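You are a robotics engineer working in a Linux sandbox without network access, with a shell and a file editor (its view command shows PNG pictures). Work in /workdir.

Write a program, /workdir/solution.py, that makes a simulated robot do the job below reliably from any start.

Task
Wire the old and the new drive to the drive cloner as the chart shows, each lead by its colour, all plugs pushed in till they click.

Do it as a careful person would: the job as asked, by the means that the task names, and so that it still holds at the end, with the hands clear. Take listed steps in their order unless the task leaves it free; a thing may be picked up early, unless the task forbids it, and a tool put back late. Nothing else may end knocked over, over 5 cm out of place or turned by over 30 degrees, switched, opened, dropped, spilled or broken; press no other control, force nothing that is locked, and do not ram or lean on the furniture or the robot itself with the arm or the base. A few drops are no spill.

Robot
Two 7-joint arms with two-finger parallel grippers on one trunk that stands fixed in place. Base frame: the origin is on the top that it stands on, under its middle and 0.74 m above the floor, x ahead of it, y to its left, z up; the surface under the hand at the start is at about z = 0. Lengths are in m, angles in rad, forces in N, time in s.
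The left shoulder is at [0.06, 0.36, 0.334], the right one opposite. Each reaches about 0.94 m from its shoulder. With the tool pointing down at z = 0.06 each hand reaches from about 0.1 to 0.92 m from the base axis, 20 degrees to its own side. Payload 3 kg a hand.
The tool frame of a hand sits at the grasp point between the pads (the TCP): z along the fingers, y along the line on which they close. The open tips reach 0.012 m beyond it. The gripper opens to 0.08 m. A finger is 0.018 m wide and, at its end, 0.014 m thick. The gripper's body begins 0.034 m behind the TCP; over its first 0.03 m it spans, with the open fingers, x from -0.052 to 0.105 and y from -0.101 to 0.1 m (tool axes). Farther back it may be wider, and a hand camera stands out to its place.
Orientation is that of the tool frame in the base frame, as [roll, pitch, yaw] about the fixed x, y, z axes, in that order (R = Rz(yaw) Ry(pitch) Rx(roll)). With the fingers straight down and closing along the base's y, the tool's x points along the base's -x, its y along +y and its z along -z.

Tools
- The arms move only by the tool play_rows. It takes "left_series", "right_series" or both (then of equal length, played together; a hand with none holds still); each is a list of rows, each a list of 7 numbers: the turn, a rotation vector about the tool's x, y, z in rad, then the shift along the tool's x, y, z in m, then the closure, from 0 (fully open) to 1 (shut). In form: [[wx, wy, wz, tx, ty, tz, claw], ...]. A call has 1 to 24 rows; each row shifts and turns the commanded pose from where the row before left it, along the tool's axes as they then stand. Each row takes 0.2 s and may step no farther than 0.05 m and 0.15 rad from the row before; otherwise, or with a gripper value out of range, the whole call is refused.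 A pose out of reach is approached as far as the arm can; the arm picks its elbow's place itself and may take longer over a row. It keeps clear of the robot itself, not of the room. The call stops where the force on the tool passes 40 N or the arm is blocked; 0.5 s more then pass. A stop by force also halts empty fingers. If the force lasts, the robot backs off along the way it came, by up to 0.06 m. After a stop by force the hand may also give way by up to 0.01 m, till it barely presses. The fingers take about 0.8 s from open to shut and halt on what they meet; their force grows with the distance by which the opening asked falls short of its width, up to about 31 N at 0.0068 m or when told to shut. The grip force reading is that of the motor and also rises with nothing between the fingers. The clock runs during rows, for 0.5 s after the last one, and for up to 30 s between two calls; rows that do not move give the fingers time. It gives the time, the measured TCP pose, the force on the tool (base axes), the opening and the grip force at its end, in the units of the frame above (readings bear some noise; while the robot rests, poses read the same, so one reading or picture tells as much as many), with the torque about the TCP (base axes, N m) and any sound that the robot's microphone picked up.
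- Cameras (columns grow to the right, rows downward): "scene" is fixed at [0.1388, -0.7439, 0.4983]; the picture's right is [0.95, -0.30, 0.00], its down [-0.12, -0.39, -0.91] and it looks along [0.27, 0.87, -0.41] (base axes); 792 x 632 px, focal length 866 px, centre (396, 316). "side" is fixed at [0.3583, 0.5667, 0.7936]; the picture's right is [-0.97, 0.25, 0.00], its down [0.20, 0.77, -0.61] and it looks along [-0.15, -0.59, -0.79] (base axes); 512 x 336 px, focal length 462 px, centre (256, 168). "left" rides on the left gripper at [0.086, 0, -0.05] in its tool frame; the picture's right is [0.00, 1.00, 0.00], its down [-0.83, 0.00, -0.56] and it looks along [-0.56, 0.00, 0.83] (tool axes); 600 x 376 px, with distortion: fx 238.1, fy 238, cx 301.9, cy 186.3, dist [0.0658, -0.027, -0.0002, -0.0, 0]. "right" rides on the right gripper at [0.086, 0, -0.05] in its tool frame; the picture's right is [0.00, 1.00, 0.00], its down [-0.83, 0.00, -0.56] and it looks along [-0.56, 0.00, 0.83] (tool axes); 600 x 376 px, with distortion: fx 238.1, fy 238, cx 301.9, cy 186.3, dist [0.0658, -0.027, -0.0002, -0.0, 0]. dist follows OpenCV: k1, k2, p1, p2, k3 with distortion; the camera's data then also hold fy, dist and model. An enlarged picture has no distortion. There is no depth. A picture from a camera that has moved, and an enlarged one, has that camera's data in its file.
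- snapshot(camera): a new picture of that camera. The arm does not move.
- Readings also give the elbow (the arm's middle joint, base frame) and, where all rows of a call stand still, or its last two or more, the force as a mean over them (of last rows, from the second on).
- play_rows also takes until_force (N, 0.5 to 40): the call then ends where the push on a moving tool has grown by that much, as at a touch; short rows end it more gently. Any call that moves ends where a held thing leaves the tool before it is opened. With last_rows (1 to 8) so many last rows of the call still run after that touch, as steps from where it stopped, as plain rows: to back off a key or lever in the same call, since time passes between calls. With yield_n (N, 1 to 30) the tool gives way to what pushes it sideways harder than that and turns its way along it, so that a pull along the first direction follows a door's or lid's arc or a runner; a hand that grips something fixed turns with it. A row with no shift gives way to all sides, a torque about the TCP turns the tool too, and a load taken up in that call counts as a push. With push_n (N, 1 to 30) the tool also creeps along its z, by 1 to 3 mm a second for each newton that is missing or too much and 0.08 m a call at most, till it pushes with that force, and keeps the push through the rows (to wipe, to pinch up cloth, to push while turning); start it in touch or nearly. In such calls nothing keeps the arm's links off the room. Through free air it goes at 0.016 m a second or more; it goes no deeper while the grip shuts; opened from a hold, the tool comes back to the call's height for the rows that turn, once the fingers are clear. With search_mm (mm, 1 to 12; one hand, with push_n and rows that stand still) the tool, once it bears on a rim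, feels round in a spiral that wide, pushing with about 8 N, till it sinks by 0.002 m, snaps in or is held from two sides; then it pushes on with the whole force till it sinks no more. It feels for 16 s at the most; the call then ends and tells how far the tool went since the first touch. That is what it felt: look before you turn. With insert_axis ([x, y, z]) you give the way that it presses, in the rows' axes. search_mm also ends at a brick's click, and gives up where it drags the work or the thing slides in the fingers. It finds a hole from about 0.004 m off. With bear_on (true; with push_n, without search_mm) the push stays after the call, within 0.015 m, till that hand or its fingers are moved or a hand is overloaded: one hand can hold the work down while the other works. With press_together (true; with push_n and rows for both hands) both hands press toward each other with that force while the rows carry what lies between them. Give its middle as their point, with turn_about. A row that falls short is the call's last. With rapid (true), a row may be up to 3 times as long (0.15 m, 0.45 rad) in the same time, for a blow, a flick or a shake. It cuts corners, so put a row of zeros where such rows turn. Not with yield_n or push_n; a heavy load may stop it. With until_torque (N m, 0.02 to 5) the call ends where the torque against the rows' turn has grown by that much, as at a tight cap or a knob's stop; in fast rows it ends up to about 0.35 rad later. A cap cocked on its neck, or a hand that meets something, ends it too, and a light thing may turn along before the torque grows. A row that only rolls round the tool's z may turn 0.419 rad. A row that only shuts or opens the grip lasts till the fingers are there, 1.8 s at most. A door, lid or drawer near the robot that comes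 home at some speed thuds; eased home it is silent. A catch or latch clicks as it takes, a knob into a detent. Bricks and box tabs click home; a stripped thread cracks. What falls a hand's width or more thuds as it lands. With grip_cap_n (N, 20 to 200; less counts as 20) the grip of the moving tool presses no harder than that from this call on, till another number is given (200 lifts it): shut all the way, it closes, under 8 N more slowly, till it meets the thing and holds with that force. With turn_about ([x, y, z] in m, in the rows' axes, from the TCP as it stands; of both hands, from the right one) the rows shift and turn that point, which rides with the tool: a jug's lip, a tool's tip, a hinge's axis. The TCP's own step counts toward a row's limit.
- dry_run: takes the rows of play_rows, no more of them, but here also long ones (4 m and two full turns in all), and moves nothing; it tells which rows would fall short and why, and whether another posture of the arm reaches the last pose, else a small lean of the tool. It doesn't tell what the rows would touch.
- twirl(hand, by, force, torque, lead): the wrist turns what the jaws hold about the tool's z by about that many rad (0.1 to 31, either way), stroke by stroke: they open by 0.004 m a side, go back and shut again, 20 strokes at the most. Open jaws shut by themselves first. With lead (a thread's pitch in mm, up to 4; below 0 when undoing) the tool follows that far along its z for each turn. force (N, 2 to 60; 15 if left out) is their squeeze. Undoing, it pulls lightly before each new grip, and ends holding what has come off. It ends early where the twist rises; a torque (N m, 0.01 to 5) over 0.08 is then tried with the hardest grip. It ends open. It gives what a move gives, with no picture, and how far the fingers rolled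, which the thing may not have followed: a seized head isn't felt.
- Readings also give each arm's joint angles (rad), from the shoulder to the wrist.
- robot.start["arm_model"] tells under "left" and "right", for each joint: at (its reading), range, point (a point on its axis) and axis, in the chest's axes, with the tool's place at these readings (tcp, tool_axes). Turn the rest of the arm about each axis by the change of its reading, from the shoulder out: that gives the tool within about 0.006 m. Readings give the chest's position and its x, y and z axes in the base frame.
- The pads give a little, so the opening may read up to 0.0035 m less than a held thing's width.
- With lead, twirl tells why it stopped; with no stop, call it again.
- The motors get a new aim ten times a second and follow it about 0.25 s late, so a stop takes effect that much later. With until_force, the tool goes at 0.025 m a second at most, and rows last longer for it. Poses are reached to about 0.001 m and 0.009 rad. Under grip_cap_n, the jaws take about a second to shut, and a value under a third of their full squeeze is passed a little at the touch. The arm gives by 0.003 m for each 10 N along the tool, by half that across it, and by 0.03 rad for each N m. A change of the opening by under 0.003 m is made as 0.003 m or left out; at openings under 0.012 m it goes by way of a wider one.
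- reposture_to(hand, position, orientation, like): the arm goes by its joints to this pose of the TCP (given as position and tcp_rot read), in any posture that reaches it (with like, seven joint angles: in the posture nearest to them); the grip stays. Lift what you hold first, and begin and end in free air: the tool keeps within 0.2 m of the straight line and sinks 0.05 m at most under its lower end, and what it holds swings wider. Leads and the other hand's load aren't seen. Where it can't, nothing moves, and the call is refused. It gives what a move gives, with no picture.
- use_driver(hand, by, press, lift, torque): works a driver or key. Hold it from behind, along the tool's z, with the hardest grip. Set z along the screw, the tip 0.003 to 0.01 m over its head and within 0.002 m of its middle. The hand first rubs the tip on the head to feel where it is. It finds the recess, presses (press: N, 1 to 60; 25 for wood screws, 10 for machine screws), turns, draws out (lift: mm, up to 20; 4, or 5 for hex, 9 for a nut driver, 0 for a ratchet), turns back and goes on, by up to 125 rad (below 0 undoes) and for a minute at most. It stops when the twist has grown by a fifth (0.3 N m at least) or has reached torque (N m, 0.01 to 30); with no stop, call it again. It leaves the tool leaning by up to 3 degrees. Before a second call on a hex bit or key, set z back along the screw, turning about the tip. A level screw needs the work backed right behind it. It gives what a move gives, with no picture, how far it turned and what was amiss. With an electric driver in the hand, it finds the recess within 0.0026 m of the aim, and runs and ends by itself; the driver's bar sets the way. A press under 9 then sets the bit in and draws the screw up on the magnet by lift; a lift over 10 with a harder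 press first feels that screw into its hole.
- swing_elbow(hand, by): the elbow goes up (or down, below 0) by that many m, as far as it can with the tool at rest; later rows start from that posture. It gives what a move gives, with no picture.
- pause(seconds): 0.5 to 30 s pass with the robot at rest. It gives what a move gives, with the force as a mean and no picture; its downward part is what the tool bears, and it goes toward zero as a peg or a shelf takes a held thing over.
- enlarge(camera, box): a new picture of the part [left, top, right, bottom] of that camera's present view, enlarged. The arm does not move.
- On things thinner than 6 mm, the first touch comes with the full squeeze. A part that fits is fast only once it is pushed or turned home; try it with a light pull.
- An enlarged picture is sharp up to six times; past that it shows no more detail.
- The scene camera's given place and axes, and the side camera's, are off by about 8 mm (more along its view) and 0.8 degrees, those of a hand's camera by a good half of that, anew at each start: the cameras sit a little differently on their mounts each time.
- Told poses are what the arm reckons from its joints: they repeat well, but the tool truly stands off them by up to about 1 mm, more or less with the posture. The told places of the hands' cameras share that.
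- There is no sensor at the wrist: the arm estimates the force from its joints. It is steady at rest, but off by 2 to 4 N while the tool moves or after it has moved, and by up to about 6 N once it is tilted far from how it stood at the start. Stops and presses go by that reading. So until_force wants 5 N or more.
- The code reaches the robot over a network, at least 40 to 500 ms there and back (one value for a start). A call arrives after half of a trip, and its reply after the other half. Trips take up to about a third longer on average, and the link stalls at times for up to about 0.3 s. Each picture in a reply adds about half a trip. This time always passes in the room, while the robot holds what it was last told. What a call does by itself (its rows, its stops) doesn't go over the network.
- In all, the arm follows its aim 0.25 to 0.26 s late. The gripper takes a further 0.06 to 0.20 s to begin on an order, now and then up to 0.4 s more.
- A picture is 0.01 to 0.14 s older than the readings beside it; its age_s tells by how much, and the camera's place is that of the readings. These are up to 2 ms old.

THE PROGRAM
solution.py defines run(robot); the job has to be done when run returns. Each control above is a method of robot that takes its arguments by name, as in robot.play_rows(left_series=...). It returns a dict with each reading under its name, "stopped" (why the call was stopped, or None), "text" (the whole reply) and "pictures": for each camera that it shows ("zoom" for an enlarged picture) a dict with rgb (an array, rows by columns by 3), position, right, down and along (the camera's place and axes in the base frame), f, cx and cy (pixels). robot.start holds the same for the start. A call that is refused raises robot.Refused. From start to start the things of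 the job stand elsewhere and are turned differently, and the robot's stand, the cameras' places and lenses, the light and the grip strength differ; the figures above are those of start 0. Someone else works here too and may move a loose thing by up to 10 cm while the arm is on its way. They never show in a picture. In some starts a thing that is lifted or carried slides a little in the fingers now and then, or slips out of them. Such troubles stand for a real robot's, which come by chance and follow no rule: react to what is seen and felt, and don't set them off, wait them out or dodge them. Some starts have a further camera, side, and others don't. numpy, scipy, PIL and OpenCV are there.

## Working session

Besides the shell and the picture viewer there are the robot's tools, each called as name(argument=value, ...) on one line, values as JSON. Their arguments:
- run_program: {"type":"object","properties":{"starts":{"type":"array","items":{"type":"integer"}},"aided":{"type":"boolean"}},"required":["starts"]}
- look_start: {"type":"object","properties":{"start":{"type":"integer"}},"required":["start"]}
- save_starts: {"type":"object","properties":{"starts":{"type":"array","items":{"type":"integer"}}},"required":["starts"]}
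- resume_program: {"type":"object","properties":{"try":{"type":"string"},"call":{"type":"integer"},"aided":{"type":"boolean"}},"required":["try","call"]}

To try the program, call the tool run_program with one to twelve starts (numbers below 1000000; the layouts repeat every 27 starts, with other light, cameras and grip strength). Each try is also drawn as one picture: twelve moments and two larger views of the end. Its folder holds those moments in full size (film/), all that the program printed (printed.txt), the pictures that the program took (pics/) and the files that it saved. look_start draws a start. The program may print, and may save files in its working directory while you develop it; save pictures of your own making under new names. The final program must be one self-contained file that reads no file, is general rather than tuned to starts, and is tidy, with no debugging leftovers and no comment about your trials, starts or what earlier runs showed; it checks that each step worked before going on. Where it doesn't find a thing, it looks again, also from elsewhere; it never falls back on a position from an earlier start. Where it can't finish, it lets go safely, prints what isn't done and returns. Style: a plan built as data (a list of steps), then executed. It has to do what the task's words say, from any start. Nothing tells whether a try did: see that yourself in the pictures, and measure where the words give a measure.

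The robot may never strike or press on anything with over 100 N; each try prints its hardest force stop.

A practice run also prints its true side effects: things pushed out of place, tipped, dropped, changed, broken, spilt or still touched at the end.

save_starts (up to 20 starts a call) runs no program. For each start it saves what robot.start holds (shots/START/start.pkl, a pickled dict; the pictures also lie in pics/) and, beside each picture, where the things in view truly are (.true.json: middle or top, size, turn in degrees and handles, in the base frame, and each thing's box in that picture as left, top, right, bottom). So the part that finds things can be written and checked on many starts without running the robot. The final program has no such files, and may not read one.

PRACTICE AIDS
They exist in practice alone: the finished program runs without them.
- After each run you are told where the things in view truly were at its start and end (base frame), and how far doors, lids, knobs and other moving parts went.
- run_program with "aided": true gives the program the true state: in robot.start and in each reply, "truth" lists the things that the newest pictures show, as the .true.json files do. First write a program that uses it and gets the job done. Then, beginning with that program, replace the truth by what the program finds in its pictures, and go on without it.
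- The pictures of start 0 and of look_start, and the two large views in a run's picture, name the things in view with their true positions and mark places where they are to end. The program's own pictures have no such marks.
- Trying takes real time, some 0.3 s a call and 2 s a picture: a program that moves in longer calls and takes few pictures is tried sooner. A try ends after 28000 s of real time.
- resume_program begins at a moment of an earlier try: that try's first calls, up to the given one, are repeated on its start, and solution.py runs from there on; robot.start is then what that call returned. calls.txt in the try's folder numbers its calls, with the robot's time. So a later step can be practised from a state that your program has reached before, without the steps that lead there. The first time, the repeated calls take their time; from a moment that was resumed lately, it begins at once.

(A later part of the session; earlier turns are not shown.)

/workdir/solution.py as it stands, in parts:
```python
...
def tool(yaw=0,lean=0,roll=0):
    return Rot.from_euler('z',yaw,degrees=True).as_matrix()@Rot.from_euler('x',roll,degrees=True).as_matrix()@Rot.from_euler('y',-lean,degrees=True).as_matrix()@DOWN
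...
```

View /workdir/dev/m1.png

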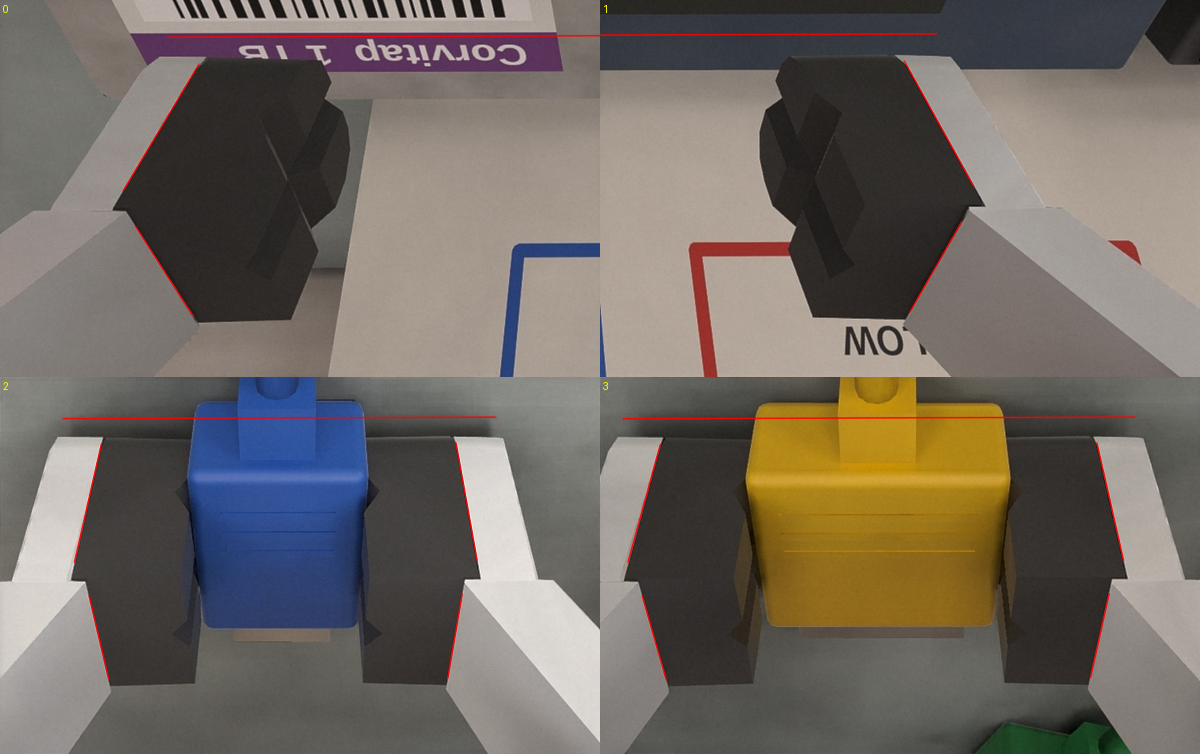

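```bash
cd /workdir; mkdir -p src; cat > src/p1_base.py <<'E'
"""Wire the old and the new drive to the drive cloner as the chart shows.

The hand cameras find the ports, read the chart and map the leads in 3-D. A plug that the
fingers can't get at is first drawn into the open by its cord. Each plug is then gripped by its
sides, measured in the hand against its port, and pushed in till it clicks.
"""
from dataclasses import dataclass, field
from itertools import product

import cv2
import numpy as np
from scipy import ndimage
from scipy.optimize import least_squares
from scipy.spatial.transform import Rotation

COLOURS = ("red", "yellow", "green", "blue")
UP = np.array([0.0, 0.0, 1.0])

# The robot (m).
SHOULDERS = {"left": np.array([0.06, 0.36, 0.334]), "right": np.array([0.06, -0.36, 0.334])}
FINGERS_DOWN = np.diag([-1.0, 1.0, -1.0])
CAMERA_PLACE = np.array([0.0867, 0.0, -0.05])
CAMERA_AXES = np.array([[0.0, 1.0, 0.0], [-0.827, 0.0, -0.562], [-0.562, 0.0, 0.827]])
FULL_OPENING = 0.08
TIP = 0.012
FINGER_HALF_WIDTH = 0.009
FINGER_THICKNESS = 0.0145
HAND_FRONT, HAND_HALF_LENGTH, HAND_UNDERSIDE = 0.052, 0.101, 0.034
TRAVEL_Z = 0.14

# The parts (m). A plug's frame sits in its body: x points to the tongue, y across, z up.
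PLUG_LENGTH, PLUG_HEIGHT, PLUG_ROUNDING = 0.026, 0.010, 0.0012
PLUG_WIDTHS = {"data": 0.017, "power": 0.025}
TONGUE_LENGTH = 0.008
RELIEF = np.array([0.007, 0.007, 0.006])
CORD_RADIUS, CORD_LENGTH = 0.002, 0.28
RIM_WIDTHS, RIM_HEIGHT = {"data": 0.013, "power": 0.02104}, 0.00587
PORT_COUNT = 8


class Setback(Exception):
    """A step did not work out; looking again and another try may mend it."""


# ---------------------------------------------------------------- geometry

def unit(v):
    return v / np.linalg.norm(v, axis=-1, keepdims=True)


def turn(rotvec):
    return Rotation.from_rotvec(rotvec).as_matrix()


def heading(yaw):
    return np.array([np.cos(yaw), np.sin(yaw), 0.0])


def yaw_of(direction):
    return np.arctan2(direction[1], direction[0])


def wrapped(angle, period=2 * np.pi):
    return (angle + period / 2) % period - period / 2


def at_height(point, z):
    return np.array([point[0], point[1], z])


@dataclass
class Pose:
    place: np.ndarray
    axes: np.ndarray

    def to_base(self, points):
        return np.asarray(points) @ self.axes.T + self.place

    def to_local(self, points):
        return (np.asarray(points) - self.place) @ self.axes

    def __matmul__(self, other):
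        return Pose(self.to_base(other.place), self.axes @ other.axes)

    def inverse(self):
        return Pose(-self.place @ self.axes, self.axes.T)

    def shifted(self, shift):
        return Pose(self.place + shift, self.axes)

    def lifted_to(self, z):
        return Pose(at_height(self.place, z), self.axes)

    def nudged(self, change):
        """This pose after a shift and a turn (six numbers) in its own axes."""
        return self @ Pose(change[:3], turn(change[3:6]))

    def turn_to(self, other):
        return Rotation.from_matrix(self.axes.T @ other.axes).as_rotvec()

    @property
    def yaw(self):
        return yaw_of(self.axes[:, 0])


def level_pose(place, yaw):
    return Pose(np.asarray(place, float), turn(yaw * UP))


def tool_pose(place, yaw, lean=0.0):
    """Fingers down, closing across the heading `yaw`, their tips swung forward by `lean`."""
    return Pose(np.asarray(place, float), turn(yaw * UP) @ turn([0.0, -lean, 0.0]) @ FINGERS_DOWN)


def tool_pose_for_camera(place, yaw, lean):
    pose = tool_pose(place, yaw, lean)
    return pose.shifted(-pose.axes @ CAMERA_PLACE)


def box_corners(half):
    return np.array(list(product((-1, 1), repeat=3))) * half


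# ---------------------------------------------------------------- pictures

def sample(image, pixels):
    """Bilinear values of a one-channel image at (column, row) places; 0 outside it."""
    return ndimage.map_coordinates(image, [pixels[..., 1], pixels[..., 0]], order=1, cval=0.0)


class View:
    """An undistorted picture, with its camera's pose corrected by the hand's mount error."""

    def __init__(self, picture, mount):
        self.rgb = np.asarray(picture["rgb"])
        self.focal = picture["f"]
        self.centre = np.array([picture["cx"], picture["cy"]]) - 0.5
        axes = np.array([picture["right"], picture["down"], picture["along"]], float).T
        self.told = Pose(np.array(picture["position"], float), Rotation.from_matrix(axes).as_matrix())
        self.camera = self.told.nudged(mount)
        self._tints = {}

    def project(self, points, mount=None):
        local = (self.camera if mount is None else self.told.nudged(mount)).to_local(points)
        return self.centre + self.focal * local[..., :2] / np.maximum(local[..., 2:], 1e-3)

    def rays(self, pixels):
        slopes = (np.asarray(pixels, float) - self.centre) / self.focal
        return np.concatenate([slopes, np.ones_like(slopes[..., :1])], axis=-1) @ self.camera.axes.T

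    def shows(self, pixels, margin=2):
        height, width = self.rgb.shape[:2]
        return np.all((pixels >= margin) & (pixels < np.array([width, height]) - 1 - margin), axis=-1)

    def above_fingers(self, pixels):
        return pixels[..., 1] < self.centre[1] + 0.26 * self.focal

    def pixels_per_metre(self, point):
        return self.focal / self.camera.to_local(point)[2]

    def grey(self, blur=0.7):
        return cv2.GaussianBlur(self.rgb.astype(np.float32).mean(axis=2), (0, 0), blur)

    def tint(self, colour):
        """How purely each pixel has a lead's colour: about 1 on that lead, about 0 elsewhere."""
        if colour not in self._tints:
            smooth = cv2.GaussianBlur(self.rgb.astype(np.float32), (0, 0), 0.6)
            red, green, blue = np.moveaxis(smooth / (smooth.max(axis=2, keepdims=True) + 8), 2, 0)
            excess, neutral, pure = {
                "red": (red - green - np.abs(green - blue), 0.1, 0.55),
                "yellow": (np.minimum(red, green) - blue - np.maximum(green - red, 0), 0.08, 0.5),
                "green": (green - np.maximum(red, blue), 0.06, 0.4),
                "blue": (blue - np.maximum(red, green), 0.12, 0.48),
            }[colour]
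            self._tints[colour] = np.clip((excess - neutral) / (pure - neutral), 0, 1.2)
        return self._tints[colour]


def strongest(response, offsets):
    """Per row of `response`: the offset of its peak, between samples, and the peak's height."""
    rows = np.arange(len(response))
    best = np.clip(response.argmax(axis=1), 1, len(offsets) - 2)
    before, peak, after = (response[rows, best + k] for k in (-1, 0, 1))
    fraction = np.clip(0.5 * (before - after) / np.minimum(before - 2 * peak + after, -1e-6), -1, 1)
    return offsets[best] + fraction * (offsets[1] - offsets[0]), peak


def search_across(image, pixels, normals, reach, taps):
    """Slide a filter, given as (offset, weight) taps, along each normal to its best match."""
    offsets = np.arange(-reach, reach + 0.25, 0.5)
    response = sum(weight * sample(image, pixels[:, None] + (offsets + tap)[:, None] * normals[:, None])
                   for tap, weight in taps)
    offset, strength = strongest(response, offsets)
    return pixels + offset[:, None] * normals, strength


def normals_in(view, points, along, outward):
    """Unit normals in the picture of 3-D edges, pointing to their `outward` side."""
    pixels = view.project(points)
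    normals = unit(view.project(points + 1e-3 * along) - pixels)[:, ::-1] * [1, -1]
    side = np.sum((view.project(points + 1e-3 * outward) - pixels) * normals, axis=1)
    return pixels, normals * np.where(side < 0, -1, 1)[:, None]


@dataclass
class Sighting:
    """Points of a model, and where in a view the edges through them were found."""
    view: View
    points: np.ndarray
    found: np.ndarray
    normals: np.ndarray

    def misses(self, points, mount=None):
        return np.sum((self.view.project(points, mount) - self.found) * self.normals, axis=1)


def solve(misses, start, spread, prior=0.0):
    """Robust least squares for parameters that lie within about `spread` of `prior`."""
    def residuals(x):
        miss = misses(x * spread)
        return np.concatenate([miss / (1 + miss ** 2 / 4) ** 0.25, x - prior / spread])
    return least_squares(residuals, start / spread, method="lm", max_nfev=40 * len(start)).x * spread


# ---------------------------------------------------------------- arms

class Arm:
    """One arm with its gripper and its camera."""

    def __init__(self, robot, side):
        self.robot, self.side = robot, side
        self.readings = robot.start
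        self.lens = robot.start["pictures"][side]
        self.claw = 0.0
        self.mount = np.zeros(6)

    @property
    def pose(self):
        angles = self.readings[self.side + "_tcp_rot"]
        return Pose(np.array(self.readings[self.side + "_position"], float),
                    Rotation.from_euler("xyz", angles).as_matrix())

    @property
    def opening(self):
        return self.readings[self.side + "_width"]

    def strain(self, pose):
        """How far (m) a pose lies outside the shell in which this arm moves with ease."""
        distance = np.linalg.norm(pose.to_base([0.0, 0.0, -0.21]) - SHOULDERS[self.side])
        return max(0.31 - distance, distance - 0.76, 0.0)

    def play(self, steps, **options):
        """Play turn-and-shift steps with the present closure; tell why they stopped, if they did."""
        rows = [[*map(float, step), self.claw] for step in steps]
        for first in range(0, len(rows), 24):
            self.readings = self.robot.play_rows(**{self.side + "_series": rows[first:first + 24]}, **options)
            if self.readings["stopped"]:
                break
        return self.readings["stopped"]

    def glide(self, *waypoints, stride=0.045, **options):
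        """Go in straight lines through the waypoints; tell why the arm stopped, if it did."""
        steps, here = [], self.pose
        for goal in waypoints:
            rotation, shift = here.turn_to(goal), goal.place - here.place
            count = int(max(np.linalg.norm(shift) / stride, np.linalg.norm(rotation) / min(0.14, 6 * stride))) + 1
            if steps:
                steps.append(np.zeros(6))
            steps += [np.r_[rotation, shift @ here.axes @ turn(rotation * k / count)] / count for k in range(count)]
            here = goal
        return self.play(steps, **options)

    def move(self, *waypoints, within=0.004, stride=0.045):
        """Glide through free air, and make sure of the arrival."""
        goal = waypoints[-1]
        for route in (waypoints, [goal], [goal]):
            stopped = self.glide(*route, stride=stride)
            if stopped:
                raise Setback(f"the {self.side} arm {stopped}")
            miss = np.linalg.norm(self.pose.place - goal.place)
            if miss < within and np.linalg.norm(self.pose.turn_to(goal)) < 0.02:
                return
        if miss > max(within, 0.003) or np.linalg.norm(self.pose.turn_to(goal)) > 0.04:
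            raise Setback(f"the {self.side} arm does not reach {goal.place.round(3)}")

    def travel(self, goal, within=0.004):
        """Move to a pose by way of a height at which the hand clears all things."""
        here = self.pose
        route = [pose.lifted_to(TRAVEL_Z) for pose in (here, goal) if pose.place[2] < TRAVEL_Z - 0.01]
        self.move(*route, goal, within=within)

    def aim_fingers(self, opening):
        """Ask for an opening, which the fingers take up during the next move."""
        self.claw = float(np.clip(1 - opening / FULL_OPENING, 0, 1))

    def set_fingers(self, opening):
        self.aim_fingers(opening)
        self.play([np.zeros(6)])

    def look(self, points=None):
        """A picture of the camera's whole field, or enlarged to frame the given points."""
        size = np.array(self.lens["rgb"].shape[1::-1], float)
        middle, half = size / 2, size / 2
        if points is not None:
            camera = (self.pose @ Pose(CAMERA_PLACE, CAMERA_AXES.T)).nudged(self.mount)
            local = camera.to_local(points)
            slopes = np.clip(local[:, :2] / np.maximum(local[:, 2:], 1e-3), -1.3, 1.3)
            radius2 = np.minimum(np.sum(slopes ** 2, axis=1, keepdims=True), 1.8)
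            k1, k2 = self.lens.get("dist", (0, 0))[:2]
            pixels = self.lens["f"] * slopes * (1 + k1 * radius2 + k2 * radius2 ** 2)
            pixels += [self.lens["cx"], self.lens["cy"]]
            half = size / 2 * np.clip(np.max(np.ptp(pixels, axis=0) / size), 1 / 6, 1)
            middle = np.clip((pixels.min(axis=0) + pixels.max(axis=0)) / 2, half, size - half)
        box = [int(round(edge)) for edge in (*(middle - half), *(middle + half))]
        return View(self.robot.enlarge(camera=self.side, box=box)["pictures"]["zoom"], self.mount)


E
cat > src/p2_ports.py <<'E'
# ---------------------------------------------------------------- devices, ports and chart

@dataclass
class Port:
    """A port; its frame sits on the device's face, with x pointing in and y to the left."""
    kind: str
    pose: Pose


def find_row(view):
    """The frame at the middle of the foot of the devices' dark front faces, or None."""
    xs, ys = np.arange(0.2, 0.62, 0.002), np.arange(-0.5, 0.5, 0.002)
    ground = np.stack([*np.meshgrid(xs, ys, indexing="ij"), np.zeros((len(xs), len(ys)))], axis=-1)
    pixels = view.project(ground)
    seen = view.shows(pixels) & view.above_fingers(pixels)
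    grey = sample(view.grey(), pixels)
    on_lead = sum(sample(view.tint(colour), pixels) for colour in COLOURS) > 0.6
    bench = np.percentile(ndimage.maximum_filter1d(grey, 15, axis=0), 35, axis=0, weights=None)
    dark = seen & ~on_lead & (grey < 0.62 * np.median(grey[seen & (ground[..., 0] < 0.4)]))
    dark = ndimage.binary_opening(dark, np.ones((8, 12)))
    columns = dark.any(axis=0)
    foot = np.c_[xs[dark.argmax(axis=0)], ys][columns]
    if len(foot) < 100:
        return None

    def on_line(yaw):
        depth = foot @ heading(yaw)[:2]
        close = np.abs(depth[:, None] - depth) < 0.004
        return foot[close[close.sum(axis=1).argmax()]]

    line = max(map(on_line, np.radians(np.arange(-35, 35.1, 1))), key=len)
    line = max(np.split(line, np.flatnonzero(np.diff(line[:, 1]) > 0.06) + 1), key=len)
    if len(line) < 100:
        return None
    slope, intercept = np.polyfit(line[:, 1], line[:, 0], 1)
    middle = (line[0, 1] + line[-1, 1]) / 2
    return level_pose([intercept + slope * middle, middle, 0.0], -np.arctan(slope))


def pad_edges(opening):
    """Tool-frame edges between the dark pads and the light fingers: points, directions, light side."""
    points, along, outward = [], [], []
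    for side, t in product((-1, 1), np.linspace(0, 1, 10)):
        points += [[0.00875, side * (opening / 2 + 0.00946), -0.004 + 0.011 * t],
                   [0.007 - 0.014 * t, side * (opening / 2 + 0.00803), -0.00594]]
        along += [[0, 0, 1], [1, 0, 0]]
        outward += [[0, side, 0]] * 2
    return np.array(points), np.array(along, float), np.array(outward, float)


def sight_pads(view, tool, opening):
    """Find the pads' edges, whose places are known, in a picture of the open fingers."""
    points, along, outward = pad_edges(opening)
    points, along, outward = tool.to_base(points), along @ tool.axes.T, outward @ tool.axes.T
    _, normals = normals_in(view, points, along, outward)
    shifts = np.array(list(product(np.arange(-0.015, 0.0151, 0.001), repeat=3)))
    pixels = view.project(points + shifts[:, None])
    grey, gap = view.grey(1.5), 0.0012 * view.pixels_per_metre(tool.place)
    contrast = np.log(sample(grey, pixels + gap * normals) + 10) - np.log(sample(grey, pixels - gap * normals) + 10)
    fit = np.sum(np.minimum(contrast, 0.9) * view.shows(pixels, gap + 1), axis=1)
    shift = shifts[fit > fit.max() - 0.3].mean(axis=0)
    for reach in (2 * gap, gap):
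        found, strength = search_across(view.grey(), view.project(points + shift), normals, reach, [(1, 1), (-1, -1)])
        sighting = Sighting(view, points, found, normals)
        shift = solve(lambda x: sighting.misses(points + x) / 0.4, shift, np.full(3, 0.01))
    if np.mean((np.abs(sighting.misses(points + shift)) < 1.2) & (strength > 8)) < 0.75:
        raise Setback("the finger pads are not made out")
    return sighting


def rim_edges(kind):
    """Points on the middle of a port's light rim, in the port's frame, with direction and outside."""
    half_width, half_height = RIM_WIDTHS[kind] / 2, RIM_HEIGHT / 2
    points, along, outward = [], [], []
    for side in (-1, 1):
        for t in np.linspace(-0.8, 0.8, 7):
            points.append([0, t * half_width, side * half_height])
            along.append([0, 1, 0])
            outward.append([0, 0, side])
        for t in np.linspace(-0.5, 0.5, 4):
            points.append([0, side * half_width, t * half_height])
            along.append([0, 0, 1])
            outward.append([0, side, 0])
    return np.array(points), np.array(along, float), np.array(outward, float)


def spot_rims(view, face, span=(0.34, 0.008, 0.062)):
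    """Ports on the plane of `face`, within (sideways, lowest, highest) of its origin, best first."""
    cell = 0.0004
    ys, zs = np.arange(-span[0], span[0], cell), np.arange(span[1], span[2], cell)
    plane = np.stack([np.zeros((len(zs), len(ys))), *np.meshgrid(ys, zs)], axis=-1)
    pixels = view.project(face.to_base(plane))
    flat = np.log(sample(view.grey(0.5), pixels) + 20).astype(np.float32)
    spots = []
    for kind, width in RIM_WIDTHS.items():
        reach = np.round((np.array([width, RIM_HEIGHT]) / 2 + 0.002) / cell).astype(int)
        dy, dz = np.meshgrid(*(np.arange(-n, n + 1) * cell for n in reach))
        off_rim = np.maximum(np.abs(dy) - width / 2, np.abs(dz) - RIM_HEIGHT / 2)
        pattern = np.exp(-0.5 * (off_rim / 0.0005) ** 2).astype(np.float32)
        match = np.pad(cv2.matchTemplate(flat, pattern, cv2.TM_CCOEFF_NORMED), [(n, n) for n in reach[::-1]])
        match *= ndimage.minimum_filter(view.shows(pixels), pattern.shape)
        for i, j in np.argwhere((match > 0.5) & (match == ndimage.maximum_filter(match, 21))):
            spots.append((match[i, j], Port(kind, Pose(face.to_base(plane[i, j]), face.axes))))
    ports = []
    for _, port in sorted(spots, key=lambda spot: -spot[0]):
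        if all(abs(other.pose.to_local(port.pose.place)[1]) > 0.02 for other in ports):
            ports.append(port)
    return ports


def sight_rim(view, port):
    """Fit a rim that shows about where `port` says; gives the edges found and the port as seen."""
    points, along, outward = rim_edges(port.kind)
    pose, scale = port.pose, view.pixels_per_metre(port.pose.place)
    side = max(1.5, 0.0008 * scale)
    for reach in (0.0012, 0.0007):
        base = pose.to_base(points)
        pixels, normals = normals_in(view, base, along @ pose.axes.T, outward @ pose.axes.T)
        found, strength = search_across(view.grey(max(0.6, 0.0002 * scale)), pixels, normals,
                                        max(1.5, reach * scale), [(0, 2), (side, -1), (-side, -1)])
        sighting = Sighting(view, points, found, normals)
        pose = pose.shifted(solve(lambda x: sighting.misses(base + x) / 0.3, np.zeros(3), np.full(3, 0.004)))
    good = (np.abs(sighting.misses(pose.to_base(points))) < max(0.7, 0.0002 * scale)) & (strength > 5)
    if good.mean() < 0.7:
        return None
    return Sighting(view, points[good], found[good], normals[good]), Port(port.kind, pose)


def adjust_ports(row, pads, views):
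    """The ports from left to right and the camera's mount error, fitted to all views together."""
    ports, sightings = [], []
    for view in views:
        for spot in spot_rims(view, row):
            seen = sight_rim(view, spot)
            if seen:
                sighting, port = seen
                same = [k for k, other in enumerate(ports) if other.kind == port.kind
                        and np.linalg.norm(other.pose.place - port.pose.place) < 0.016]
                sightings.append((same[0] if same else len(ports), sighting))
                ports += [] if same else [port]
    if len(ports) != PORT_COUNT:
        raise Setback(f"{len(ports)} ports are seen instead of {PORT_COUNT}")
    places = np.array([port.pose.place for port in ports])

    def misses(x):
        moved, wobble = places + x[6:30].reshape(-1, 3), x[30:].reshape(-1, 3)
        rims = [s.misses(s.points @ row.axes.T + moved[k] + wobble[views.index(s.view)], x[:6]) for k, s in sightings]
        return np.concatenate([pads.misses(pads.points, x[:6]) / 0.5, np.concatenate(rims) / 0.3])

    spread = np.r_[[0.005] * 3, [0.005] * 3, [0.02] * 24, [0.0003] * 3 * len(views)]
    x = solve(misses, np.zeros(len(spread)), spread)
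    places = places + x[6:30].reshape(-1, 3)
    order = np.argsort(-row.to_local(places)[:, 1])
    yaw = -np.arctan(np.polyfit(places[:, 1], places[:, 0], 1)[0])
    return [Port(ports[k].kind, level_pose(places[k], yaw)) for k in order], x[:6]


def read_chart(view, row):
    """The colour of the line that ends at each of the chart's ports, from left to right."""
    height, width = view.rgb.shape[:2]
    rays = view.rays(np.stack(np.meshgrid(np.arange(width), np.arange(height)), axis=-1))
    drop = (view.camera.place[2] - 0.08) / np.maximum(-rays[..., 2:], 0.05)
    spots = row.to_local(view.camera.place + rays * drop)
    on_chart = (spots[..., 0] > 0.11) & (np.abs(spots[..., 1]) < 0.3)
    ends = []
    for colour in COLOURS:
        line = (view.tint(colour) > 0.45) & on_chart
        labels, count = ndimage.label(ndimage.binary_dilation(line, iterations=2))
        if not count:
            raise Setback(f"the chart's {colour} line is not seen")
        points = spots[line & (labels == 1 + np.bincount(labels[line])[1:].argmax())]
        left = points[:, 1] > (points[:, 1].min() + points[:, 1].max()) / 2
        for leg in (points[left], points[~left]):
            ends.append((leg[leg[:, 0].argmax(), 1], colour) if len(leg) else (0.0, None))
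    return [colour for _, colour in sorted(ends, key=lambda end: -end[0])]


E
sed -i '/    bench = np.percentile/d' src/p2_ports.py
cat > dev/collect1.py <<'E'
import pickle, time
def run(robot):
    arms={s:Arm(robot,s) for s in ('left','right')}
    out={}
    def park(a):
        sg=1 if a.side=='left' else -1
        a.travel(tool_pose([0.3,sg*0.68,0.38],sg*0.6),within=0.02)
    def dump(): pickle.dump({k:v for k,v in out.items()},open('data.pkl','wb'))
    def raw(v): 
        return dict(rgb=v.rgb,f=v.focal,cx=v.centre[0]+.5,cy=v.centre[1]+.5,position=v.told.place,right=v.told.axes[:,0],down=v.told.axes[:,1],along=v.told.axes[:,2])
    for a in arms.values():
        p=a.pose; a.move(p.lifted_to(max(p.place[2],0.36)),within=0.02); park(a)
    row=None
    for side in ('left','right'):
        a=arms[side]
        a.travel(tool_pose_for_camera([0.24,0,0.38],0,-0.26))
        v=a.look(); out[side+'top']=raw(v)
        if row is None:
            row=find_row(v); print('row',row.place,np.degrees(row.yaw)); out['row']=(row.place,row.yaw)
        v=a.look(a.pose.to_base(box_corners([0.02,0.058,0.012]))); out[side+'pads']=(raw(v),a.pose.place,a.pose.axes,a.opening); dump()
        out[side+'ports']=[]
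        for u,d,z in ((0.14,0.13,0.17),(0,0.16,0.21),(-0.14,0.13,0.17)):
            a.move(tool_pose_for_camera(row.to_base([-d,u,z]),row.yaw,0))
            out[side+'ports'].append(raw(a.look(row.to_base(box_corners([0,0.15,0.02])+[0,u,0.035]))))
        a.move(tool_pose(row.to_base([0.08,0,0.33]),row.yaw,0))
        out[side+'chart']=raw(a.look())
        c=0.1 if side=='left' else -0.1
        out[side+'survey']=[]
        for u,d,lean in ((0.15,-0.02,-0.7),(0,0.15,-0.42),(-0.15,-0.02,-0.7)):
            a.move(tool_pose_for_camera(row.to_base([-d,c+u,0.3]),row.yaw,lean)); print(side,u,a.readings[side+'_joint angles'],a.strain(a.pose))
            out[side+'survey'].append(raw(a.look()))
        dump()
        park(a)
E
cat src/p1_base.py src/p2_ports.py dev/collect1.py > solution.py; python3 -c "import solution"
```

```text
(no output)
```

run_program(starts=[0,7,8,13,15,17,20,23])

```text
start 0: the program ran to its end; ended at 71 s after 40 calls; force stops 0; side effects: none; picture: runs/007_start0/film.png
truly, at the start (base frame, m): yellow power lead middle [0.168, 0.071, 0.004]; yellow plug middle [0.258, 0.12, 0.005], turned -87.0 degrees; yellow plug middle [0.263, 0.03, 0.005], turned -88.0 degrees; red data lead middle [0.192, 0.187, 0.003]; red plug middle [0.269, 0.256, 0.005], turned -74.0 degrees; red plug middle [0.294, 0.169, 0.005], turned -74.0 degrees; blue data lead middle [0.168, -0.1, 0.003]; blue plug middle [0.269, -0.084, 0.005], turned -107.0 degrees; blue plug middle [0.243, -0.17, 0.005], turned -107.0 degrees; green power lead middle [0.227, 0.046, 0.003]; green plug middle [0.333, 0.056, 0.005], turned -111.0 degrees; green plug middle [0.294, -0.027, 0.005], turned -107.0 degrees; wiring chart middle [0.599, -0.019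, 0.133], turned -90.0 degrees
truly, at the end (base frame, m): yellow power lead middle [0.168, 0.071, 0.004]; yellow plug middle [0.258, 0.12, 0.005], turned -87.0 degrees; yellow plug middle [0.263, 0.03, 0.005], turned -88.0 degrees; red data lead middle [0.192, 0.187, 0.003]; red plug middle [0.269, 0.256, 0.005], turned -74.0 degrees; red plug middle [0.294, 0.169, 0.005], turned -74.0 degrees; blue data lead middle [0.168, -0.1, 0.003]; blue plug middle [0.269, -0.084, 0.005], turned -107.0 degrees; blue plug middle [0.243, -0.17, 0.005], turned -107.0 degrees; green power lead middle [0.227, 0.046, 0.003]; green plug middle [0.333, 0.056, 0.005], turned -111.0 degrees; green plug middle [0.294, -0.027, 0.005], turned -107.0 degrees; thumb nut middle [0.185, -0.696, 0.102], turned -90.0 degrees; fan guard middle [0.165, -0.676, 0.091], turned -90.0 degrees; new filter middle [0.165, -0.676, 0.083], turned -90.0 degrees; leaflet middle [0.444, -0.7, 0.133], turned -90.0 degrees
row [0.35966079 0.002      0.        ] -0.1723455717826754
left 0.15 [-0.077, 0.082, 0.298, 2.307, 0.127, 1.438, 0.166] 0.0
left 0 [0.175, -0.353, 0.585, 2.667, 0.494, 1.171, 0.408] 0.0
left -0.15 [0.204, 0.501, 0.572, 1.813, 0.209, 1.417, 0.691] 0.0
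right 0.15 [0.297, 0.489, 0.469, 1.798, 0.257, 1.428, 0.665] 0.0
right 0 [0.278, -0.328, 0.494, 2.667, 0.473, 1.143, 0.45] 0.0
right -0.15 [0.009, 0.08, 0.227, 2.306, 0.134, 1.44, 0.176] 0.0

start 7: the program ran to its end; ended at 54 s after 41 calls; force stops 0; side effects: none; picture: runs/007_start7/film.png
truly, at the start (base frame, m): yellow power lead middle [0.243, 0.044, 0.003]; yellow plug middle [0.343, 0.068, 0.005], turned -103.0 degrees; yellow plug middle [0.323, -0.02, 0.005], turned -103.0 degrees; red data lead middle [0.293, 0.168, 0.003]; red plug middle [0.376, 0.229, 0.005], turned -80.0 degrees; red plug middle [0.392, 0.14, 0.005], turned -80.0 degrees; blue data lead middle [0.285, -0.158, 0.003]; blue plug middle [0.388, -0.168, 0.005], turned -122.0 degrees; blue plug middle [0.34, -0.245, 0.005], turned -122.0 degrees; green power lead middle [0.248, -0.114, 0.004]; green plug middle [0.35, -0.103, 0.005], turned -109.0 degrees; green plug middle [0.32, -0.188, 0.005], turned -110.0 degrees; wiring chart middle [0.644, -0.05, 0.133], turned -90.0 degrees
truly, at the end (base frame, m): yellow power lead middle [0.243, 0.044, 0.003]; yellow plug middle [0.343, 0.068, 0.005], turned -103.0 degrees; yellow plug middle [0.323, -0.02, 0.005], turned -103.0 degrees; red data lead middle [0.293, 0.168, 0.003]; red plug middle [0.376, 0.229, 0.005], turned -80.0 degrees; red plug middle [0.392, 0.14, 0.005], turned -80.0 degrees; blue data lead middle [0.285, -0.158, 0.003]; blue plug middle [0.388, -0.168, 0.005], turned -122.0 degrees; blue plug middle [0.34, -0.245, 0.005], turned -122.0 degrees; green power lead middle [0.248, -0.114, 0.004]; green plug middle [0.35, -0.103, 0.005], turned -109.0 degrees; green plug middle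 [0.32, -0.188, 0.005], turned -110.0 degrees; thumb nut middle [0.235, -0.746, 0.102], turned -90.0 degrees; thumb nut middle [0.195, -0.706, 0.102], turned -90.0 degrees; fan guard middle [0.215, -0.726, 0.091], turned -90.0 degrees; new filter middle [0.215, -0.726, 0.083], turned -90.0 degrees
row [ 0.41589766 -0.056       0.        ] 0.663076022945094
left 0.15 [0.04, 0.253, 0.269, 2.077, 0.147, 1.484, 0.276] 0.0
left 0 [0.271, -0.075, 0.494, 2.431, 0.358, 1.117, 0.559] 0.0
left -0.15 [0.379, 0.737, 0.447, 1.398, 0.19, 1.569, 0.759] 0.0
right 0.15 [0.131, 0.538, 0.527, 1.738, 0.147, 1.503, 0.609] 0.0
right 0 [0.03, -0.295, 0.518, 2.625, 0.368, 1.183, 0.276] 0.0
right -0.15 [-0.19, 0.222, 0.302, 2.121, 0.01, 1.506, 0.115] 0.0

start 8: the program ran to its end; ended at 52 s after 40 calls; force stops 0; side effects: none; picture: runs/007_start8/film.png
truly, at the start (base frame, m): yellow power lead middle [0.219, 0.102, 0.003]; yellow plug middle [0.319, 0.126, 0.005], turned -102.0 degrees; yellow plug middle [0.3, 0.038, 0.005], turned -102.0 degrees; red data lead middle [0.134, 0.164, 0.003]; red plug middle [0.233, 0.193, 0.005], turned -100.0 degrees; red plug middle [0.218, 0.104, 0.006], turned -99.0 degrees; blue data lead middle [0.111, -0.149, 0.003]; blue plug middle [0.177, -0.069, 0.005], turned -65.0 degrees; blue plug middle [0.212, -0.148, 0.005], turned -63.0 degrees; green power lead middle [0.204, -0.061, 0.003]; green plug middle [0.293, -0.01, 0.005], turned -85.0 degrees; green plug middle [0.299, -0.1, 0.005], turned -86.0 degrees; wiring chart middle [0.594, -0.014, 0.133], turned -89.0 degrees
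truly, at the end (base frame, m): yellow power lead middle [0.219, 0.102, 0.003]; yellow plug middle [0.319, 0.126, 0.005], turned -102.0 degrees; yellow plug middle [0.3, 0.038, 0.005], turned -102.0 degrees; red data lead middle [0.134, 0.164, 0.003]; red plug middle [0.233, 0.193, 0.005], turned -100.0 degrees; red plug middle [0.218, 0.104, 0.006], turned -99.0 degrees; blue data lead middle [0.111, -0.149, 0.003]; blue plug middle [0.177, -0.069, 0.005], turned -65.0 degrees; blue plug middle [0.212, -0.148, 0.005], turned -63.0 degrees; green power lead middle [0.204, -0.061, 0.003]; green plug middle [0.293, -0.01, 0.005], turned -85.0 degrees; green plug middle [0.299, -0.1, 0.005], turned -86.0 degrees; thumb nut middle [0.185, -0.696, 0.102], turned -90.0 degrees; thumb nut middle [0.145, -0.656, 0.102], turned -90.0 degrees; fan guard middle [0.165, -0.676, 0.091], turned -90.0 degrees; new filter middle [0.165, -0.676, 0.083], turned -90.0 degrees
row [0.36728467 0.003      0.        ] 0.28205685578424555
left 0.15 [-0.134, 0.096, 0.356, 2.286, 0.115, 1.447, 0.182] 0.0
left 0 [0.089, -0.356, 0.651, 2.653, 0.513, 1.185, 0.382] 0.0
left -0.15 [0.14, 0.538, 0.634, 1.791, 0.173, 1.426, 0.724] 0.0
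right 0.15 [1.011, 0.494, -0.361, 1.742, 0.557, 1.562, 0.443] 0.0
right 0 [1.087, -0.291, -0.342, 2.662, 0.223, 1.077, 0.634] 0.0
right -0.15 [0.834, 0.124, -0.614, 2.269, 0.195, 1.464, 0.103] 0.0

start 13: the program ran to its end; ended at 56 s after 40 calls; force stops 0; side effects: none; picture: runs/007_start13/film.png
truly, at the start (base frame, m): yellow power lead middle [0.296, 0.076, 0.008]; yellow plug middle [0.387, 0.115, 0.005], turned -88.0 degrees; yellow plug middle [0.383, 0.025, 0.005], turned -90.0 degrees; red data lead middle [0.293, 0.287, 0.003]; red plug middle [0.39, 0.321, 0.005], turned -96.0 degrees; red plug middle [0.38, 0.231, 0.005], turned -96.0 degrees; blue data lead middle [0.19, -0.027, 0.003]; blue plug middle [0.283, -0.028, 0.005], turned -122.0 degrees; blue plug middle [0.258, -0.116, 0.005], turned -125.0 degrees; green power lead middle [0.22, 0.071, 0.003]; green plug middle [0.318, 0.108, 0.005], turned -90.0 degrees; green plug middle [0.307, 0.022, 0.005], turned -93.0 degrees; wiring chart middle [0.644, 0.05, 0.133], turned -90.0 degrees
truly, at the end (base frame, m): yellow power lead middle [0.296, 0.076, 0.008]; yellow plug middle [0.387, 0.115, 0.005], turned -88.0 degrees; yellow plug middle [0.383, 0.025, 0.005], turned -90.0 degrees; red data lead middle [0.293, 0.287, 0.003]; red plug middle [0.39, 0.321, 0.005], turned -96.0 degrees; red plug middle [0.38, 0.231, 0.005], turned -96.0 degrees; blue data lead middle [0.19, -0.027, 0.003]; blue plug middle [0.283, -0.028, 0.005], turned -122.0 degrees; blue plug middle [0.258, -0.116, 0.005], turned -125.0 degrees; green power lead middle [0.22, 0.071, 0.003]; green plug middle [0.318, 0.108, 0.005], turned -90.0 degrees; green plug middle [0.307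, 0.022, 0.005], turned -93.0 degrees; thumb nut middle [0.235, -0.646, 0.102], turned -90.0 degrees; fan guard middle [0.215, -0.626, 0.091], turned -90.0 degrees; new filter middle [0.215, -0.626, 0.083], turned -90.0 degrees; new fan middle [0.215, -0.626, 0.069], turned -90.0 degrees
row [0.41542913 0.058      0.        ] -0.6540697818361909
left 0.15 [-0.26, 0.222, 0.374, 2.128, 0.0, 1.504, 0.126] 0.0
left 0 [-0.079, -0.325, 0.623, 2.628, 0.4, 1.197, 0.244] 0.0
left -0.15 [0.04, 0.562, 0.632, 1.749, 0.094, 1.492, 0.646] 0.0
right 0.15 [0.346, 0.745, 0.494, 1.407, 0.169, 1.555, 0.773] 0.0
right 0 [0.213, -0.075, 0.555, 2.428, 0.367, 1.119, 0.55] 0.0
right -0.15 [-0.005, 0.26, 0.316, 2.072, 0.141, 1.489, 0.281] 0.0

start 15: the program ran to its end; ended at 53 s after 40 calls; force stops 0; side effects: none; picture: runs/007_start15/film.png
truly, at the start (base frame, m): yellow power lead middle [0.21, 0.058, 0.004]; yellow plug middle [0.313, 0.054, 0.006], turned -118.0 degrees; yellow plug middle [0.269, -0.026, 0.006], turned -118.0 degrees; red data lead middle [0.291, 0.042, 0.003]; red plug middle [0.356, 0.121, 0.005], turned -65.0 degrees; red plug middle [0.394, 0.04, 0.005], turned -65.0 degrees; blue data lead middle [0.263, -0.233, 0.003]; blue plug middle [0.365, -0.239, 0.005], turned -119.0 degrees; blue plug middle [0.321, -0.318, 0.005], turned -119.0 degrees; green power lead middle [0.252, -0.049, 0.003]; green plug middle [0.351, -0.02, 0.005], turned -97.0 degrees; green plug middle [0.335, -0.109, 0.005], turned -100.0 degrees; wiring chart middle [0.644, -0.05, 0.133], turned -90.0 degrees
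truly, at the end (base frame, m): yellow power lead middle [0.21, 0.058, 0.004]; yellow plug middle [0.313, 0.054, 0.006], turned -118.0 degrees; yellow plug middle [0.269, -0.026, 0.006], turned -118.0 degrees; red data lead middle [0.291, 0.042, 0.003]; red plug middle [0.356, 0.121, 0.005], turned -65.0 degrees; red plug middle [0.394, 0.04, 0.005], turned -65.0 degrees; blue data lead middle [0.263, -0.233, 0.003]; blue plug middle [0.365, -0.239, 0.005], turned -119.0 degrees; blue plug middle [0.321, -0.318, 0.005], turned -119.0 degrees; green power lead middle [0.252, -0.049, 0.003]; green plug middle [0.351, -0.02, 0.005], turned -97.0 degrees; green plug middle [0.335, -0.109, 0.005], turned -100.0 degrees; thumb nut middle [0.235, -0.746, 0.102], turned -90.0 degrees; thumb nut middle [0.195, -0.706, 0.102], turned -90.0 degrees; fan guard middle [0.215, -0.726, 0.091], turned -90.0 degrees; new filter middle [0.215, -0.726, 0.083], turned -90.0 degrees
row [ 0.41186888 -0.054       0.        ] -0.584420973058566
left 0.15 [-0.077, 0.274, 0.396, 2.061, 0.113, 1.492, 0.286] 0.0
left 0 [0.145, -0.086, 0.611, 2.436, 0.361, 1.131, 0.527] 0.0
left -0.15 [0.312, 0.742, 0.545, 1.429, 0.127, 1.552, 0.777] 0.0
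right 0.15 [0.103, 0.531, 0.559, 1.759, 0.148, 1.484, 0.625] 0.0
right 0 [0.009, -0.314, 0.553, 2.635, 0.401, 1.189, 0.291] 0.0
right -0.15 [-0.222, 0.192, 0.333, 2.159, 0.026, 1.491, 0.129] 0.0

start 17: the program ran to its end; ended at 60 s after 40 calls; force stops 0; side effects: none; picture: runs/007_start17/film.png
truly, at the start (base frame, m): yellow power lead middle [0.288, -0.083, 0.003]; yellow plug middle [0.379, -0.035, 0.005], turned -88.0 degrees; yellow plug middle [0.382, -0.125, 0.005], turned -88.0 degrees; red data lead middle [0.27, 0.06, 0.003]; red plug middle [0.323, 0.148, 0.005], turned -57.0 degrees; red plug middle [0.372, 0.072, 0.005], turned -57.0 degrees; blue data lead middle [0.281, -0.317, 0.003]; blue plug middle [0.37, -0.265, 0.005], turned -85.0 degrees; blue plug middle [0.378, -0.354, 0.005], turned -85.0 degrees; green power lead middle [0.205, -0.099, 0.004]; green plug middle [0.301, -0.061, 0.006], turned -94.0 degrees; green plug middle [0.294, -0.151, 0.005], turned -94.0 degrees; wiring chart middle [0.643, -0.058, 0.133], turned -89.0 degrees
truly, at the end (base frame, m): yellow power lead middle [0.288, -0.083, 0.003]; yellow plug middle [0.379, -0.035, 0.005], turned -88.0 degrees; yellow plug middle [0.382, -0.125, 0.005], turned -88.0 degrees; red data lead middle [0.27, 0.06, 0.003]; red plug middle [0.323, 0.148, 0.005], turned -57.0 degrees; red plug middle [0.372, 0.072, 0.005], turned -57.0 degrees; blue data lead middle [0.281, -0.317, 0.003]; blue plug middle [0.37, -0.265, 0.005], turned -85.0 degrees; blue plug middle [0.378, -0.354, 0.005], turned -85.0 degrees; green power lead middle [0.205, -0.099, 0.004]; green plug middle [0.301, -0.061, 0.006], turned -94.0 degrees; green plug middle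 [0.294, -0.151, 0.005], turned -94.0 degrees; thumb nut middle [0.235, -0.746, 0.102], turned -90.0 degrees; thumb nut middle [0.195, -0.706, 0.102], turned -90.0 degrees; fan guard middle [0.215, -0.726, 0.091], turned -90.0 degrees; new filter middle [0.215, -0.726, 0.083], turned -90.0 degrees
row [ 0.41802533 -0.05        0.        ] -0.7469655485151367
left 0.15 [-0.326, 0.337, 0.654, 2.035, 0.024, 1.506, 0.349] 0.0
left 0 [-0.133, -0.112, 0.873, 2.433, 0.389, 1.138, 0.482] 0.0
left -0.15 [0.185, 0.819, 0.721, 1.412, 0.0, 1.566, 0.846] 0.0
right 0.15 [0.079, 0.562, 0.592, 1.728, 0.127, 1.492, 0.649] 0.0
right 0 [-0.037, -0.302, 0.597, 2.615, 0.401, 1.192, 0.291] 0.0
right -0.15 [-0.258, 0.211, 0.377, 2.142, 0.019, 1.496, 0.147] 0.0

start 20: the program ran to its end; ended at 59 s after 41 calls; force stops 0; side effects: none; picture: runs/007_start20/film.png
truly, at the start (base frame, m): yellow power lead middle [0.25, 0.081, 0.003]; yellow plug middle [0.353, 0.068, 0.005], turned -123.0 degrees; yellow plug middle [0.303, -0.008, 0.005], turned -123.0 degrees; red data lead middle [0.276, 0.287, 0.003]; red plug middle [0.378, 0.272, 0.005], turned -124.0 degrees; red plug middle [0.327, 0.198, 0.005], turned -124.0 degrees; blue data lead middle [0.272, -0.36, 0.003]; blue plug middle [0.346, -0.288, 0.005], turned -72.0 degrees; blue plug middle [0.374, -0.374, 0.005], turned -72.0 degrees; green power lead middle [0.297, -0.072, 0.003]; green plug middle [0.394, -0.033, 0.005], turned -95.0 degrees; green plug middle [0.386, -0.122, 0.005], turned -95.0 degrees; wiring chart middle [0.648, -0.052, 0.133], turned -90.0 degrees
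truly, at the end (base frame, m): yellow power lead middle [0.25, 0.081, 0.003]; yellow plug middle [0.353, 0.068, 0.005], turned -123.0 degrees; yellow plug middle [0.303, -0.008, 0.005], turned -123.0 degrees; red data lead middle [0.276, 0.287, 0.003]; red plug middle [0.378, 0.272, 0.005], turned -124.0 degrees; red plug middle [0.327, 0.198, 0.005], turned -124.0 degrees; blue data lead middle [0.272, -0.36, 0.003]; blue plug middle [0.346, -0.288, 0.005], turned -72.0 degrees; blue plug middle [0.374, -0.374, 0.005], turned -72.0 degrees; green power lead middle [0.297, -0.072, 0.003]; green plug middle [0.394, -0.033, 0.005], turned -95.0 degrees; green plug middle [0.386, -0.122, 0.005], turned -95.0 degrees; thumb nut middle [0.235, -0.746, 0.102], turned -90.0 degrees; thumb nut middle [0.195, -0.706, 0.102], turned -90.0 degrees; fan guard middle [0.215, -0.726, 0.091], turned -90.0 degrees; new filter middle [0.215, -0.726, 0.083], turned -90.0 degrees
row [ 0.414905 -0.041     0.      ] -0.33592288964582523
left 0.15 [0.0, 0.262, 0.29, 2.065, 0.117, 1.499, 0.251] 0.0
left 0 [0.225, -0.113, 0.511, 2.466, 0.363, 1.124, 0.501] 0.0
left -0.15 [0.312, 0.724, 0.511, 1.447, 0.145, 1.562, 0.754] 0.0
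right 0.15 [0.033, 0.599, 0.672, 1.714, 0.082, 1.487, 0.693] 0.0
right 0 [-0.12, -0.307, 0.702, 2.602, 0.44, 1.196, 0.276] 0.0
right -0.15 [-0.344, 0.223, 0.483, 2.136, 0.003, 1.497, 0.173] 0.0

start 23: the program ran to its end; ended at 53 s after 40 calls; force stops 0; side effects: none; picture: runs/007_start23/film.png
truly, at the start (base frame, m): yellow power lead middle [0.209, 0.05, 0.003]; yellow plug middle [0.311, 0.063, 0.005], turned -109.0 degrees; yellow plug middle [0.283, -0.023, 0.005], turned -109.0 degrees; red data lead middle [0.169, 0.192, 0.003]; red plug middle [0.271, 0.206, 0.005], turned -108.0 degrees; red plug middle [0.243, 0.12, 0.005], turned -108.0 degrees; blue data lead middle [0.171, -0.18, 0.003]; blue plug middle [0.266, -0.138, 0.005], turned -92.0 degrees; blue plug middle [0.262, -0.228, 0.005], turned -92.0 degrees; green power lead middle [0.29, -0.085, 0.003]; green plug middle [0.391, -0.058, 0.005], turned -103.0 degrees; green plug middle [0.371, -0.146, 0.005], turned -103.0 degrees; wiring chart middle [0.635, -0.036, 0.133], turned -88.0 degrees; red scrap tray middle [0.23, -0.565, 0.013], turned -90.0 degrees
truly, at the end (base frame, m): yellow power lead middle [0.209, 0.05, 0.003]; yellow plug middle [0.311, 0.063, 0.005], turned -109.0 degrees; yellow plug middle [0.283, -0.023, 0.005], turned -109.0 degrees; red data lead middle [0.169, 0.192, 0.003]; red plug middle [0.271, 0.206, 0.005], turned -108.0 degrees; red plug middle [0.243, 0.12, 0.005], turned -108.0 degrees; blue data lead middle [0.171, -0.18, 0.003]; blue plug middle [0.266, -0.138, 0.005], turned -92.0 degrees; blue plug middle [0.262, -0.228, 0.005], turned -92.0 degrees; green power lead middle [0.29, -0.085, 0.003]; green plug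 middle [0.391, -0.058, 0.005], turned -103.0 degrees; green plug middle [0.371, -0.146, 0.005], turned -103.0 degrees; thumb nut middle [0.235, -0.746, 0.102], turned -90.0 degrees; thumb nut middle [0.195, -0.706, 0.102], turned -90.0 degrees; fan guard middle [0.215, -0.726, 0.091], turned -90.0 degrees; new filter middle [0.215, -0.726, 0.083], turned -90.0 degrees
row [0.41949262 0.107      0.        ] -0.29095991552976347
left 0.15 [-0.105, 0.206, 0.115, 2.129, -0.012, 1.51, 0.019] 0.0
left 0 [0.115, -0.335, 0.316, 2.688, 0.274, 1.187, 0.236] 0.0
left -0.15 [0.185, 0.436, 0.365, 1.833, 0.195, 1.506, 0.485] 0.0
right 0.15 [0.354, 0.935, 0.651, 1.161, 0.019, 1.63, 0.904] 0.0
right 0 [-0.009, 0.052, 0.846, 2.313, 0.302, 1.098, 0.674] 0.0
right -0.15 [-0.178, 0.374, 0.602, 1.981, 0.084, 1.492, 0.429] 0.0
```

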